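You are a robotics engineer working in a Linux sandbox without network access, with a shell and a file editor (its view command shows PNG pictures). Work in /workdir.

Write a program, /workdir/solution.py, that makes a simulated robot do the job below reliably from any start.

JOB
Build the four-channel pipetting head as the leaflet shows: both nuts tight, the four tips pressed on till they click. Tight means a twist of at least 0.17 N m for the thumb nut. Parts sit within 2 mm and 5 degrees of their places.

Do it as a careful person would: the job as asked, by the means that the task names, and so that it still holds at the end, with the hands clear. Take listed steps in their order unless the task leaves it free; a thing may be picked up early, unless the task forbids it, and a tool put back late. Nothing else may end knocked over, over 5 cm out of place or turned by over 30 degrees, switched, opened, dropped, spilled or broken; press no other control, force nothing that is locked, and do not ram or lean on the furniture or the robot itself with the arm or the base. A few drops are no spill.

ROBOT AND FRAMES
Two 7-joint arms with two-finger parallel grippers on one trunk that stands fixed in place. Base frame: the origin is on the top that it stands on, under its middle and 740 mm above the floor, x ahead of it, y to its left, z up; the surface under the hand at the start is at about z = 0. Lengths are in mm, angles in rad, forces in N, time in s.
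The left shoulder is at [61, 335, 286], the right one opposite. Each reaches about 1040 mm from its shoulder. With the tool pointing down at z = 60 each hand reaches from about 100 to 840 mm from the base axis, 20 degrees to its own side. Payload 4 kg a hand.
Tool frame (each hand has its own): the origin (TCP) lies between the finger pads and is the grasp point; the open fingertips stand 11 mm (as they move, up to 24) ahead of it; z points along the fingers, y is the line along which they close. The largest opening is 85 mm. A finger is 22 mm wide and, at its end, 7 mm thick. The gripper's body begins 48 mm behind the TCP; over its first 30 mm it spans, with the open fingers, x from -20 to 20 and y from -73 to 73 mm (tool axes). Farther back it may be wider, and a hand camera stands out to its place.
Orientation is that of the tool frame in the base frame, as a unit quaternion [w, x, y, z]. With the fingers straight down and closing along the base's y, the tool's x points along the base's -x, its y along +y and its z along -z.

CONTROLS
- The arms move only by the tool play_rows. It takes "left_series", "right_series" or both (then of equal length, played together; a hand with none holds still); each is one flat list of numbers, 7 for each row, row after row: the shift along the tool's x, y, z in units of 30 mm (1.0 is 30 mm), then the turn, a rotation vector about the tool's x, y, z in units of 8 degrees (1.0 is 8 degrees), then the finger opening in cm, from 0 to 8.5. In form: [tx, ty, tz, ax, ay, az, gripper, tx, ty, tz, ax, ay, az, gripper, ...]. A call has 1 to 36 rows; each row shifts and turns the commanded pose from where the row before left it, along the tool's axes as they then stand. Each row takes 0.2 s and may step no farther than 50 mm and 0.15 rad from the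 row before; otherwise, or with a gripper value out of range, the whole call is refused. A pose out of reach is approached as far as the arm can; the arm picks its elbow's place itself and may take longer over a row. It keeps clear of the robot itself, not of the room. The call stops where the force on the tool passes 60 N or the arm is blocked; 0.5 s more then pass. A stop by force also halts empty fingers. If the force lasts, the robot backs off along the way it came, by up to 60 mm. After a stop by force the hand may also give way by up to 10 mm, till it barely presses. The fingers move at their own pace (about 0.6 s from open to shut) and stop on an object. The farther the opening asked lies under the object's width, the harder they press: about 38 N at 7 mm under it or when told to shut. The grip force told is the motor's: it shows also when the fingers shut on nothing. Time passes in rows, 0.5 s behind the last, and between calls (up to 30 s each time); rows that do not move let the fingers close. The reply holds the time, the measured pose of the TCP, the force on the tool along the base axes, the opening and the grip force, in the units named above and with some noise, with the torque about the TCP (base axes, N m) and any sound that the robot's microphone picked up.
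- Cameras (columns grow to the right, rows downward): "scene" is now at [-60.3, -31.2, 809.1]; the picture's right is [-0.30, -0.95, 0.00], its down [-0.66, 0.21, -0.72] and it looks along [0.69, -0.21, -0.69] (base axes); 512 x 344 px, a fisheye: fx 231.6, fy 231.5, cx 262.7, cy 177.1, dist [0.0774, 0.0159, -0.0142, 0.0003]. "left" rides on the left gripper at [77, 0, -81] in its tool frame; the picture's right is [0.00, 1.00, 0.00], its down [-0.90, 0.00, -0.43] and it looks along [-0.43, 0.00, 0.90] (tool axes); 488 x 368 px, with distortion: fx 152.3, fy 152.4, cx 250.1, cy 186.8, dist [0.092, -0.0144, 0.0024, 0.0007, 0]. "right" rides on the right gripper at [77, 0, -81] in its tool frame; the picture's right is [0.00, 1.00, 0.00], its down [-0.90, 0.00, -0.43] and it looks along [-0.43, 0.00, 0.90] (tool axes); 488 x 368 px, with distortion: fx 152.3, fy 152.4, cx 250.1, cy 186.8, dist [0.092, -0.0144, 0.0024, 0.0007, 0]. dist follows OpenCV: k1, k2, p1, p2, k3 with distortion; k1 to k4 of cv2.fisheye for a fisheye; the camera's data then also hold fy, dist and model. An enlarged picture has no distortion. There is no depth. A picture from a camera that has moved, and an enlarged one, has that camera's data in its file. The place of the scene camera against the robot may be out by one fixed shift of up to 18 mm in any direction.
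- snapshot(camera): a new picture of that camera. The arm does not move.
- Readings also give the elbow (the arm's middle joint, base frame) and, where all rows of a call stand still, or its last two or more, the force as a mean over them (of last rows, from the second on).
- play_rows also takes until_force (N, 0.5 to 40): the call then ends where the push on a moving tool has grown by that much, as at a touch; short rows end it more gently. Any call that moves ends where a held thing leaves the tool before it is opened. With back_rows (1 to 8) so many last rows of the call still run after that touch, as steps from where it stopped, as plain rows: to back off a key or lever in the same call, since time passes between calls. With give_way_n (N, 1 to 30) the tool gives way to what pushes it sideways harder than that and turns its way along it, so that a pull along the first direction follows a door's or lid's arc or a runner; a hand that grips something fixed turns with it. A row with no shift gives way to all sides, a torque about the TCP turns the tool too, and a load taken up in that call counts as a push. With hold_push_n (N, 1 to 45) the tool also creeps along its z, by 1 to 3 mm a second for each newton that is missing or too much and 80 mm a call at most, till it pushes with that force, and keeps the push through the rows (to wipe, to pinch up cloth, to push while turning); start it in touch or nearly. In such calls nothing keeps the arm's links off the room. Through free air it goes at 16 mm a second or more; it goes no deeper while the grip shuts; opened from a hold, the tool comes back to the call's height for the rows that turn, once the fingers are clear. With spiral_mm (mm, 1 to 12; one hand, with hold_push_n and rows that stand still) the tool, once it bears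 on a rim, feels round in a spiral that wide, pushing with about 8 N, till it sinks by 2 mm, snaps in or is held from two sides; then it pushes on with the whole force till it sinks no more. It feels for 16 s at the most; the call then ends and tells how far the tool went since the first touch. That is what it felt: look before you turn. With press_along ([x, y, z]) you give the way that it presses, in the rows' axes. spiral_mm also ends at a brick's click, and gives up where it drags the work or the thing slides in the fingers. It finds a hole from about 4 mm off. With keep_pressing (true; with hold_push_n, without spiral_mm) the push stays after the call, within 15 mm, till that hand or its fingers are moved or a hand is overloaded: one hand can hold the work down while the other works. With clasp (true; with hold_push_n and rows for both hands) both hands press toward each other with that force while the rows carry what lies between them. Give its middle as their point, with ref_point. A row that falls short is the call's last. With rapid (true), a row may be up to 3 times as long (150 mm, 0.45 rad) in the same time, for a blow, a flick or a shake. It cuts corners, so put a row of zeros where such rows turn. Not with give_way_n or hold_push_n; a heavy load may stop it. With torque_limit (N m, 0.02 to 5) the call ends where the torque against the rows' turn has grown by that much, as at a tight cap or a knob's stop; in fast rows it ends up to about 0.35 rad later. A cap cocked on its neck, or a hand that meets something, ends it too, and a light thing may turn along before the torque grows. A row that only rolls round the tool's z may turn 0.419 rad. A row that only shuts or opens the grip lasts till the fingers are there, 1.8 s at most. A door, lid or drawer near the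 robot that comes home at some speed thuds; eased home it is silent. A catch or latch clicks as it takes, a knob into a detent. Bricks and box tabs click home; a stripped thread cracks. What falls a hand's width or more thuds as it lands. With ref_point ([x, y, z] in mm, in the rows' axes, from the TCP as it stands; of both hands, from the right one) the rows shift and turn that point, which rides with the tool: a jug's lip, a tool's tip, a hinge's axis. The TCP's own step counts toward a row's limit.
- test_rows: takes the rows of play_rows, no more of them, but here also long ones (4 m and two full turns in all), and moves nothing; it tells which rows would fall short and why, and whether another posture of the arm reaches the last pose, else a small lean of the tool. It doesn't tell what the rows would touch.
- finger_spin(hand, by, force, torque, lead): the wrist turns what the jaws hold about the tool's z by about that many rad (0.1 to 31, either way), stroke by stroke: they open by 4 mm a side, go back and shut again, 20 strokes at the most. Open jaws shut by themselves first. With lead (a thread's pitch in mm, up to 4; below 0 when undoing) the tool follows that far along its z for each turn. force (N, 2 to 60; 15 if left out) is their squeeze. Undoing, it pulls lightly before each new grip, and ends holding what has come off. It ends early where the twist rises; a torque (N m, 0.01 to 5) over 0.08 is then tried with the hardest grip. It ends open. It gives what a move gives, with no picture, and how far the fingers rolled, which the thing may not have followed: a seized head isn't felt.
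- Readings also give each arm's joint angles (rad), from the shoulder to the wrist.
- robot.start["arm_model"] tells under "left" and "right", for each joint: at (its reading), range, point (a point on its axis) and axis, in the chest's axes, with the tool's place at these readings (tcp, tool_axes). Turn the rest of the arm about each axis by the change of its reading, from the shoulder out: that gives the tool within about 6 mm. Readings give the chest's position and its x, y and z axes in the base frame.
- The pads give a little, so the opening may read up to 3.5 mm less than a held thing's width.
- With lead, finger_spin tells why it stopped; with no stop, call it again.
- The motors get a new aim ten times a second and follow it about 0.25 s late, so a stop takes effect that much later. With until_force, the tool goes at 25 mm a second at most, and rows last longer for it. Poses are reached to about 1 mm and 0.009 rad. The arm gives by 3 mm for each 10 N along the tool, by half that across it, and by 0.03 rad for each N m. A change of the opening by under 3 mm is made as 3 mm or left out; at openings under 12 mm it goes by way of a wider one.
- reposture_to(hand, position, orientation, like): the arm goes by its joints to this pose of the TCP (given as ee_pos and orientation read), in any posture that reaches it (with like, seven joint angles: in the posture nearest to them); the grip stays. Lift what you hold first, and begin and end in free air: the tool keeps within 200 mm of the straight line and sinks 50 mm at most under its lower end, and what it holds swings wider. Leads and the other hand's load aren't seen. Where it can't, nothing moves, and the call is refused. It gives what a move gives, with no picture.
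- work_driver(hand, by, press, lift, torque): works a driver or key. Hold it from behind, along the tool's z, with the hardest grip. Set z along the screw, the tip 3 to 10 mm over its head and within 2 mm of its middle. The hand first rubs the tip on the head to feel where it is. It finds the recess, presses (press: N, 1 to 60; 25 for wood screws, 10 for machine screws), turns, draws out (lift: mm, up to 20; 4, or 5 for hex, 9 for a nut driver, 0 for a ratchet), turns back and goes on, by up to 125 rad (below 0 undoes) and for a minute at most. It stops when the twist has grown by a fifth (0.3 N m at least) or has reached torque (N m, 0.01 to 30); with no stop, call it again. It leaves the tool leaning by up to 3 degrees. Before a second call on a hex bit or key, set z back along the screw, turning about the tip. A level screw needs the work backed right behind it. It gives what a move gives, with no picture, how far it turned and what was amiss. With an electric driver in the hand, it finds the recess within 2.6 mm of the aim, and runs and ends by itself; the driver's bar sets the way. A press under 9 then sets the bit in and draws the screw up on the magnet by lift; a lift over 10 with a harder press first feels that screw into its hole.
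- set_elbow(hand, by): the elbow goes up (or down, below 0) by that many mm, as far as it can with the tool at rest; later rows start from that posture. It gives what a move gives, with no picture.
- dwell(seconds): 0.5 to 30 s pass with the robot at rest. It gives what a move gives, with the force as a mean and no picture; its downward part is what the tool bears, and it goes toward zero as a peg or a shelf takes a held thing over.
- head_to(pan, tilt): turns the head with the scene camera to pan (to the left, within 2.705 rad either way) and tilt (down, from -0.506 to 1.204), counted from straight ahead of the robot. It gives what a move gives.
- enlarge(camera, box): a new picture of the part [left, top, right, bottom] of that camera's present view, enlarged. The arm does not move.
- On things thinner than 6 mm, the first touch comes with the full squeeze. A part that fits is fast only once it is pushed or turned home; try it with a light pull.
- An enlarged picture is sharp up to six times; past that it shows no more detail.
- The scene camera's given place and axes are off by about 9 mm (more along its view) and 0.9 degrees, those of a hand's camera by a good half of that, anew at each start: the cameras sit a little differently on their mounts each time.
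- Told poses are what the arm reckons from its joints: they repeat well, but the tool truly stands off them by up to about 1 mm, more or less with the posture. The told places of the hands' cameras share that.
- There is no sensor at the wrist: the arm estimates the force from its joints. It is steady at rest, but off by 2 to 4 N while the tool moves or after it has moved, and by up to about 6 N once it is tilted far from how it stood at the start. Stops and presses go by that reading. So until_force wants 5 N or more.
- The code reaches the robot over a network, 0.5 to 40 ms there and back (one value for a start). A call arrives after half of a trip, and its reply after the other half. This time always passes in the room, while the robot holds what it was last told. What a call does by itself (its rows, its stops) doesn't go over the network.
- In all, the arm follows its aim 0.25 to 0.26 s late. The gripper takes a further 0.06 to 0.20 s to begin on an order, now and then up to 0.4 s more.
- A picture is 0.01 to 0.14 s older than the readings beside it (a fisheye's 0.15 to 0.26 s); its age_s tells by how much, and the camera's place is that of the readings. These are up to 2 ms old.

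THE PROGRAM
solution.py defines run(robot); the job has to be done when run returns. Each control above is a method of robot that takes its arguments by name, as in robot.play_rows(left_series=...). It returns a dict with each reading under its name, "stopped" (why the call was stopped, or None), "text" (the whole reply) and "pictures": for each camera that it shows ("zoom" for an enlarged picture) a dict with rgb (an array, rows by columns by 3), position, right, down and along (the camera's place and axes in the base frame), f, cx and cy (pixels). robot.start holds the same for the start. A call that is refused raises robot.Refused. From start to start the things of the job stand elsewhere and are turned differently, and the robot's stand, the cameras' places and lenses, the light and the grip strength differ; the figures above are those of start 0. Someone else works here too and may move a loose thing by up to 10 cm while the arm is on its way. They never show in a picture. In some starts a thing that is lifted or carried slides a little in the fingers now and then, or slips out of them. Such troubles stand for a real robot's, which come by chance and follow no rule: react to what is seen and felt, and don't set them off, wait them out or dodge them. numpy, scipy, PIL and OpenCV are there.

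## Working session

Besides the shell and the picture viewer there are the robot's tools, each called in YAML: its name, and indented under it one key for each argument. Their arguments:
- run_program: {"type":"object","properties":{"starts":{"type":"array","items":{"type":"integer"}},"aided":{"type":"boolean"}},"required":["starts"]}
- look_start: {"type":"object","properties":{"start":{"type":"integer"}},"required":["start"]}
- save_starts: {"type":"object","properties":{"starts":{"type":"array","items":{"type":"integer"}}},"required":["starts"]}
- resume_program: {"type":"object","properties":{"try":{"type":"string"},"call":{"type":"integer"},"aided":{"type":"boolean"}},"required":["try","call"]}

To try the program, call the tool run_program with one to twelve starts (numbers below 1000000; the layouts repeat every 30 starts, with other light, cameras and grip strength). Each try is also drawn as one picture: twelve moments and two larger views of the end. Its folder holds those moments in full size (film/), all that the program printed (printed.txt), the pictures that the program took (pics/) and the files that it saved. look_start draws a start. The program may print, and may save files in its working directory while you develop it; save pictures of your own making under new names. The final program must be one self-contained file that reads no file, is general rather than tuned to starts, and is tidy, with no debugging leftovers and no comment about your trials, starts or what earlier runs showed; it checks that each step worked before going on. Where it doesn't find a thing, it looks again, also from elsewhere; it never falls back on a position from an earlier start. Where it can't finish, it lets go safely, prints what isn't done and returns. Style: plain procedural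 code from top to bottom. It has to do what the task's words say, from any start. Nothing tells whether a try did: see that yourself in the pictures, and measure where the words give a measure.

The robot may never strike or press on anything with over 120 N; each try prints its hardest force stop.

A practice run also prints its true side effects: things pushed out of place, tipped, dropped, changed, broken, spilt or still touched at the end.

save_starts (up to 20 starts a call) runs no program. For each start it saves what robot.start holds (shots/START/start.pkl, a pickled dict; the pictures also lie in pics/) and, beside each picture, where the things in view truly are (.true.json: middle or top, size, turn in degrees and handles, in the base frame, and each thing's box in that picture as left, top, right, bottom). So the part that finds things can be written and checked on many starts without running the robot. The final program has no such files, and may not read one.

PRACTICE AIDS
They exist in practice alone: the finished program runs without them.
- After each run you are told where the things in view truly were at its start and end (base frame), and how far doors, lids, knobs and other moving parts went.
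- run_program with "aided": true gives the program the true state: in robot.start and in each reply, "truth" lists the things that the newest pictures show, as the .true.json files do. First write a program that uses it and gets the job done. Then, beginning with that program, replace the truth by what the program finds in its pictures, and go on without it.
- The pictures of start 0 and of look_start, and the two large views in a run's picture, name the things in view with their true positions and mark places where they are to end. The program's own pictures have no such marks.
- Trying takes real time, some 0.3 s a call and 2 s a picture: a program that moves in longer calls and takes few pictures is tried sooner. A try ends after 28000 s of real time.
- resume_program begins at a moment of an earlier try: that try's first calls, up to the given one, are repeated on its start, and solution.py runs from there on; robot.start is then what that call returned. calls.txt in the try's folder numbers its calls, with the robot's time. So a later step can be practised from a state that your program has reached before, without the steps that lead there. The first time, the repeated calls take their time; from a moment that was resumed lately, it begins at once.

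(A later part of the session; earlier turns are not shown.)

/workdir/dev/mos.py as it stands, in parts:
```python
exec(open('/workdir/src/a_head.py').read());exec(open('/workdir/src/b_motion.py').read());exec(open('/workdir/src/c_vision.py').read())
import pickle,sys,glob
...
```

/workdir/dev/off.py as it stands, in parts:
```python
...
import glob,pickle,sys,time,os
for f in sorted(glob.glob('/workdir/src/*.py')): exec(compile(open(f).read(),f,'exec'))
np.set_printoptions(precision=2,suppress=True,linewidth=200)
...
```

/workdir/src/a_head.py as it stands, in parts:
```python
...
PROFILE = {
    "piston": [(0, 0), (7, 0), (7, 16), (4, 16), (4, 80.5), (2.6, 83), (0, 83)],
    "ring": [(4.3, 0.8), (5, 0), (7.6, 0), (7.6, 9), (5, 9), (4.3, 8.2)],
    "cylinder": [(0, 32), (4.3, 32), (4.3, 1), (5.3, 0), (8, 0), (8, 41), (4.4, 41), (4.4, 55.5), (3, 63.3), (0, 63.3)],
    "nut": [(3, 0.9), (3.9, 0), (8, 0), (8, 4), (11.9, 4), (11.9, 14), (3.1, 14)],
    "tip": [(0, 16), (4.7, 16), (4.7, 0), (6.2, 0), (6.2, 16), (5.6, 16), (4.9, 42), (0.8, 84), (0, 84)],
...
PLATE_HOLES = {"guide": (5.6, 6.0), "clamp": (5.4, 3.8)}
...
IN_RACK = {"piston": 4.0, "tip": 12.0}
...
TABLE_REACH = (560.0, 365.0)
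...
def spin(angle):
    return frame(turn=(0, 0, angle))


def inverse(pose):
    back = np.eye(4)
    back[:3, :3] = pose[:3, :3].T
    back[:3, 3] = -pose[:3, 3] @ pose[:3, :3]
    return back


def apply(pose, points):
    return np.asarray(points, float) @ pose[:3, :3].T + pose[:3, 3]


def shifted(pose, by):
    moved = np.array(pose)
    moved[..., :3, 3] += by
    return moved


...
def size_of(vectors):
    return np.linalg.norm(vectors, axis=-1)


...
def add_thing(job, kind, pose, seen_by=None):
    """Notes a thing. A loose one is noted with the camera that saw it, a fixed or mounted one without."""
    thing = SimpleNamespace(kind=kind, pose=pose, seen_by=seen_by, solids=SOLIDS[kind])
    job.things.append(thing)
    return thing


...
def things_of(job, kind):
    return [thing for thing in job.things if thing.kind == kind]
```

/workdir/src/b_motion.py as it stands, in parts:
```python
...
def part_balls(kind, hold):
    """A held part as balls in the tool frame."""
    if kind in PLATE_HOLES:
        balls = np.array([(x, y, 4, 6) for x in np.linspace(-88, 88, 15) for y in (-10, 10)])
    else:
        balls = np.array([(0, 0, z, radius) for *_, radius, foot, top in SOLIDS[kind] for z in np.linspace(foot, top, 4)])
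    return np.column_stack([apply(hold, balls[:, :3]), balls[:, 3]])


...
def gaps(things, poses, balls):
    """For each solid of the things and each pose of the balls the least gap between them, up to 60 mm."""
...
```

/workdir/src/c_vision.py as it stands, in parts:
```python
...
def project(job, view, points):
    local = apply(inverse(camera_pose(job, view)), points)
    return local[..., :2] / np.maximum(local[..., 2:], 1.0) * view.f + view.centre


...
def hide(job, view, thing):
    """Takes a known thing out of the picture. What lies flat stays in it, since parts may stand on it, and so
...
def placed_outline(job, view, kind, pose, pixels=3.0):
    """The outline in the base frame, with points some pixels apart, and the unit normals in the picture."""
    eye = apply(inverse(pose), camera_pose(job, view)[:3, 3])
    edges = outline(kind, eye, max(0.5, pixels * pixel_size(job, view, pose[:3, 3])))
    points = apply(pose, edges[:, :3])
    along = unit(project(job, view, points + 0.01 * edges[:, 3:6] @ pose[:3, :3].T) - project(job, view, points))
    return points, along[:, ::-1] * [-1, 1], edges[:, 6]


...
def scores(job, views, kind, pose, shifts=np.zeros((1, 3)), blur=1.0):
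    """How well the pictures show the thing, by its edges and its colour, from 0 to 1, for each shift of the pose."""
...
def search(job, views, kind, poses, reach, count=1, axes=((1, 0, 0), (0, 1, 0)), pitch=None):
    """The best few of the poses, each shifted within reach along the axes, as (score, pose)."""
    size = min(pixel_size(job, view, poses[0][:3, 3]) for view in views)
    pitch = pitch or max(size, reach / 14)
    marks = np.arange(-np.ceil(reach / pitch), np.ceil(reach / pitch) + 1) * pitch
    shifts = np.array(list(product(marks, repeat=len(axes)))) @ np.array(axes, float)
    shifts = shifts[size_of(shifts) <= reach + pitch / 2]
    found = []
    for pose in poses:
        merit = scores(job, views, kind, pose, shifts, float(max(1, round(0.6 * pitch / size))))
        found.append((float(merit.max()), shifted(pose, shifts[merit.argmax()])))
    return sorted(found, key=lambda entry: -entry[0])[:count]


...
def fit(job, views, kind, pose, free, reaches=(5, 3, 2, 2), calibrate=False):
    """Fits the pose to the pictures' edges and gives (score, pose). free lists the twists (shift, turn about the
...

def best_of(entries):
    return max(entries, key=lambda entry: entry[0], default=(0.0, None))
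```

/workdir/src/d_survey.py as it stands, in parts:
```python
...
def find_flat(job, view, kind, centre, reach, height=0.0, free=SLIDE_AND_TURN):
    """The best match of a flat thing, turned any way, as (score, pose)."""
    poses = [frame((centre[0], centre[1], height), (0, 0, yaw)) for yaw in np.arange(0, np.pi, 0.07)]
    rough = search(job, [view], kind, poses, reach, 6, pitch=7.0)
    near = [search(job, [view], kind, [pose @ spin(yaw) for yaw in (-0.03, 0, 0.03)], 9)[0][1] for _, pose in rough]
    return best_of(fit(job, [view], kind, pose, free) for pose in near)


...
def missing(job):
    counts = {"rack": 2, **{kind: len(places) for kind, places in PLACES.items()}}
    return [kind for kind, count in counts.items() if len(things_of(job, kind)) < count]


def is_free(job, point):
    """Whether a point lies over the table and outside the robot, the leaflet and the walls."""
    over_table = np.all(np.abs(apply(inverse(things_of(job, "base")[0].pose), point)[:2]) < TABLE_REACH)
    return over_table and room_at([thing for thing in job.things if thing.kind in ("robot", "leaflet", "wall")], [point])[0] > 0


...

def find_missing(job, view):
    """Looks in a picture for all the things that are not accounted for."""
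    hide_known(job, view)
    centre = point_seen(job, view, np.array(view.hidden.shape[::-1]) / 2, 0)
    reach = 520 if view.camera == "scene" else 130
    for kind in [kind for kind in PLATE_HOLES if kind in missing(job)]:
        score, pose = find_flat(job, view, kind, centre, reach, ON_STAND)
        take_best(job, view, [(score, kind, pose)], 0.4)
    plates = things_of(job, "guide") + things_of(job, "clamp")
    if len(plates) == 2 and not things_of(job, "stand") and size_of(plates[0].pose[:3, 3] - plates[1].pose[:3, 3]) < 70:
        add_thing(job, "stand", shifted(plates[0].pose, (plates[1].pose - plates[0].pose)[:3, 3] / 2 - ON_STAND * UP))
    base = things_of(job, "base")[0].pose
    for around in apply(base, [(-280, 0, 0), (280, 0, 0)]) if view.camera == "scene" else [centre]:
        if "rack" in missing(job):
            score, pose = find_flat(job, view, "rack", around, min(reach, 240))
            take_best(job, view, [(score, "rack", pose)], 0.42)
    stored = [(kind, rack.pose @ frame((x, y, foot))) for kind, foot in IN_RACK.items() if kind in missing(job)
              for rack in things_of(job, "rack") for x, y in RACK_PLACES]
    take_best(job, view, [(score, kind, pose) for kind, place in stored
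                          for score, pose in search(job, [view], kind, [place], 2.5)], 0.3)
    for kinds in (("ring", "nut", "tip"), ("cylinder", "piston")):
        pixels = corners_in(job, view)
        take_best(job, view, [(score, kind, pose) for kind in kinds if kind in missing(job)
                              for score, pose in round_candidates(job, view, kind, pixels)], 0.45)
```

View /workdir/pics/m.jpg

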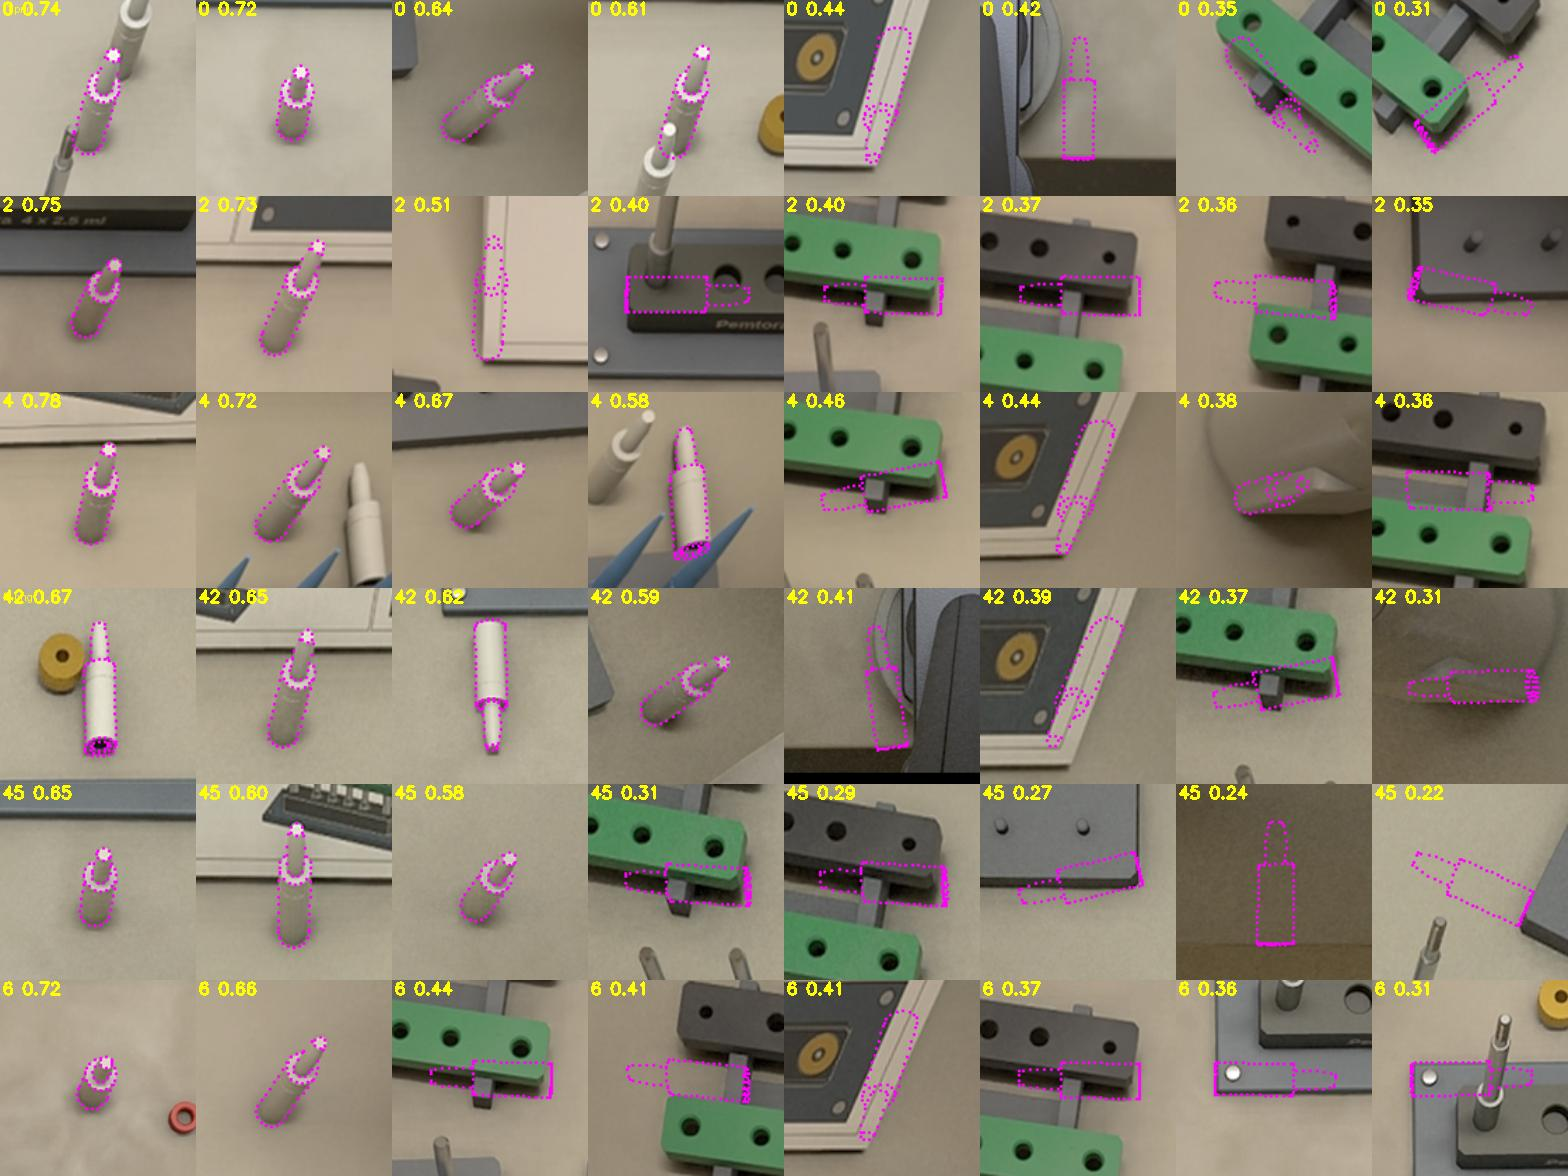

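```bash
cd /workdir && cat > dev/ed.py <<'E'
def sub(f,a,b,c=1):
    s=open(f).read(); assert a in s,(f,a); open(f,'w').write(s.replace(a,b,c))
def between(f,start,end,new):
    s=open(f).read(); i=s.index(start); j=s.index(end,i) if end else len(s); open(f,'w').write(s[:i]+new+s[j:])
A,B,C,D,E_,F,G=['/workdir/src/'+n for n in('a_head.py','b_motion.py','c_vision.py','d_survey.py','e_plan.py','f_handle.py','g_run.py')]
E
python3 - <<'E'
exec(open('dev/ed.py').read())
sub(C,'''    points = apply(pose, edges[:, :3])
    along''','''    cells = project(job, view, apply(pose, edges[:, :3])) // (0.8 * pixels)
    edges = edges[np.unique(cells @ [1, 1e5], return_index=True)[1]]
    points = apply(pose, edges[:, :3])
    along''')
sub(C,'''        found.append((float(merit.max()), shifted(pose, shifts[merit.argmax()])))
''','''        for _ in range(min(count, 3)):
            found.append((float(merit.max()), shifted(pose, shifts[merit.argmax()])))
            merit[size_of(shifts - shifts[merit.argmax()]) < 4 * pitch] = 0
''')
sub(D,"rough = search(job, [view], kind, poses, reach, 6, pitch=7.0)","rough = search(job, [view], kind, poses, reach, 20, pitch=7.0)")
sub(D,'''    near = [search(job, [view], kind, [pose @ spin(yaw) for yaw in (-0.03, 0, 0.03)], 9)[0][1] for _, pose in rough]
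    return best_of(fit(job, [view], kind, pose, free) for pose in near)''','''    near = [search(job, [view], kind, [pose @ spin(yaw) for yaw in (-0.03, 0, 0.03)], 9, pitch=1.5)[0] for _, pose in rough]
    return best_of(fit(job, [view], kind, pose, free) for _, pose in best_first(near)[:4])''')
sub(C,"    return sorted(found, key=lambda entry: -entry[0])[:count]","    return best_first(found)[:count]")
sub(C,"def best_of(entries):",'''def best_first(entries):
    return sorted(entries, key=lambda entry: -entry[0])


def best_of(entries):''')
between(D,'def is_free','def find_missing','''def is_free(job, kind, pose):
    """Whether a thing could be there: over the table and not within something else."""
    over_table = np.all(np.abs(apply(inverse(things_of(job, "base")[0].pose), pose[:3, 3])[:2]) < TABLE_REACH)
    others = [thing for thing in job.things if thing.kind != "rack" or kind not in IN_RACK]
    return over_table and gaps(others, pose[None], part_balls(kind, np.eye(4)) * [1, 1, 1, 0]).min() > -2.5


def take_best(job, view, candidates, least):
    """Notes the best of the (score, kind, pose), as far as things are missing and nothing else explains them."""
    for score, kind, pose in best_first(candidates):
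        if kind in missing(job) and min(score, scores(job, [view], kind, pose)[0]) > least and is_free(job, kind, pose):
            hide(job, view, add_thing(job, kind, pose, view.camera))


''')
sub(B,'''    if kind in PLATE_HOLES:
        balls = np.array([(x, y, 4, 6) for x in np.linspace(-88, 88, 15) for y in (-10, 10)])''','''    if kind not in PROFILE:
        balls = np.array([(x, y, 4, 6) for x in np.linspace(-88, 88, 15) for y in (-10, 10)])''')
E
(python3 dev/e1.py 0 1 2 3 4 5 6 7 8 9 > /tmp/a.txt & python3 dev/e1.py 40 41 42 43 44 45 46 48 49 > /tmp/b.txt; wait) ; cat /tmp/a.txt /tmp/b.txt | sed 's/walls.*MISS/MISS/'
```

```text
0 base 0.87 MISSING [] rack [0.89]/0.89 rack [0.88]/0.88 cylinder [0.73, 0.7, 0.63, 0.6]/0.41
1 base 0.87 MISSING [] rack [0.92]/0.92 rack [0.84]/0.84 cylinder [0.75, 0.74, 0.66, 0.61]/0.47
2 base 0.87 MISSING ['rack', 'ring', 'cylinder', 'tip'] rack [0.84]/0.84 rack []/0.4 cylinder [0.75, 0.72]/0.56
    BAD cylinder [403.0, -427.0, 32.0] 0 179 0.0
    BAD cylinder [276.0, -513.0, 32.0] 0 324 0.0
    BAD pipette tip [336.0, -324.0, 54.0] 0 999 None
    BAD pipette tip [337.0, -366.0, 54.0] 0 999 None
    BAD pipette tip [338.0, -408.0, 54.0] 0 999 None
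3 base 0.82 MISSING [] rack [0.85]/0.85 rack [0.82]/0.82 cylinder [0.82, 0.69, 0.6, 0.56]/0.48
4 base 0.87 MISSING ['nut'] rack [0.87]/0.87 rack [0.85]/0.85 cylinder [0.78, 0.71, 0.67, 0.63]/0.44
5 base 0.83 MISSING [] rack [0.88]/0.88 rack [0.77]/0.77 cylinder [0.63, 0.59, 0.54, 0.52]/0.43
6 base 0.87 MISSING ['cylinder'] rack [0.81]/0.81 rack [0.87]/0.87 cylinder [0.72, 0.66]/0.47
7 base 0.86 MISSING ['rack', 'cylinder', 'tip'] rack [0.82]/0.82 rack []/0.39 cylinder [0.71, 0.7, 0.62]/0.42
    BAD cylinder [375.0, -328.0, 32.0] 0 111 0.0
    BAD pipette tip [272.0, -356.0, 54.0] 0 999 None
    BAD pipette tip [262.0, -396.0, 54.0] 0 999 None
    BAD pipette tip [252.0, -437.0, 54.0] 0 999 None
    BAD pipette tip [242.0, -478.0, 54.0] 0 999 None
8 base 0.86 MISSING [] rack [0.88]/0.88 rack [0.87]/0.87 cylinder [0.77, 0.71, 0.66, 0.61]/0.44
    BAD seal ring [250.0, 23.0, 13.0] 0 4 0.5
9 base 0.79 MISSING [] rack [0.74]/0.74 rack [0.77]/0.77 cylinder [0.71, 0.68, 0.6, 0.59]/0.4
40 base 0.84 MISSING [] rack [0.79]/0.79 rack [0.83]/0.83 cylinder [0.66, 0.63, 0.6, 0.56]/0.45
    BAD seal ring [257.0, 48.0, 17.0] 0 3 0.5
41 base 0.85 MISSING [] rack [0.86]/0.86 rack [0.88]/0.88 cylinder [0.76, 0.7, 0.69, 0.67]/0.44
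42 base 0.83 MISSING [] rack [0.84]/0.84 rack [0.86]/0.86 cylinder [0.69, 0.66, 0.63, 0.59]/0.44
43 base 0.84 MISSING ['ring'] rack [0.77]/0.77 rack [0.82]/0.82 cylinder [0.73, 0.65, 0.63, 0.57]/0.43
    BAD seal ring [357.0, 38.0, 13.0] 0 138 0.0
44 base 0.86 MISSING [] rack [0.79]/0.79 rack [0.7]/0.7 cylinder [0.74, 0.72, 0.7, 0.6]/0.44
    BAD seal ring [224.0, 143.0, 17.0] 0 3 0.5
45 base 0.84 MISSING [] rack [0.79]/0.79 rack [0.75]/0.75 cylinder [0.65, 0.6, 0.6, 0.58]/0.48
    BAD cylinder [512.0, -290.0, 8.0] 90 31 1.57
46 base 0.87 MISSING ['cylinder'] rack [0.88]/0.88 rack [0.85]/0.85 cylinder [0.77, 0.66, 0.62]/0.44
    BAD cylinder [204.0, -434.0, 32.0] 0 173 0.0
48 base 0.85 MISSING [] rack [0.82]/0.82 rack [0.8]/0.8 cylinder [0.74, 0.72, 0.67, 0.61]/0.42
49 base 0.80 MISSING [] rack [0.85]/0.85 rack [0.82]/0.82 cylinder [0.75, 0.64, 0.58, 0.53]/0.4
```

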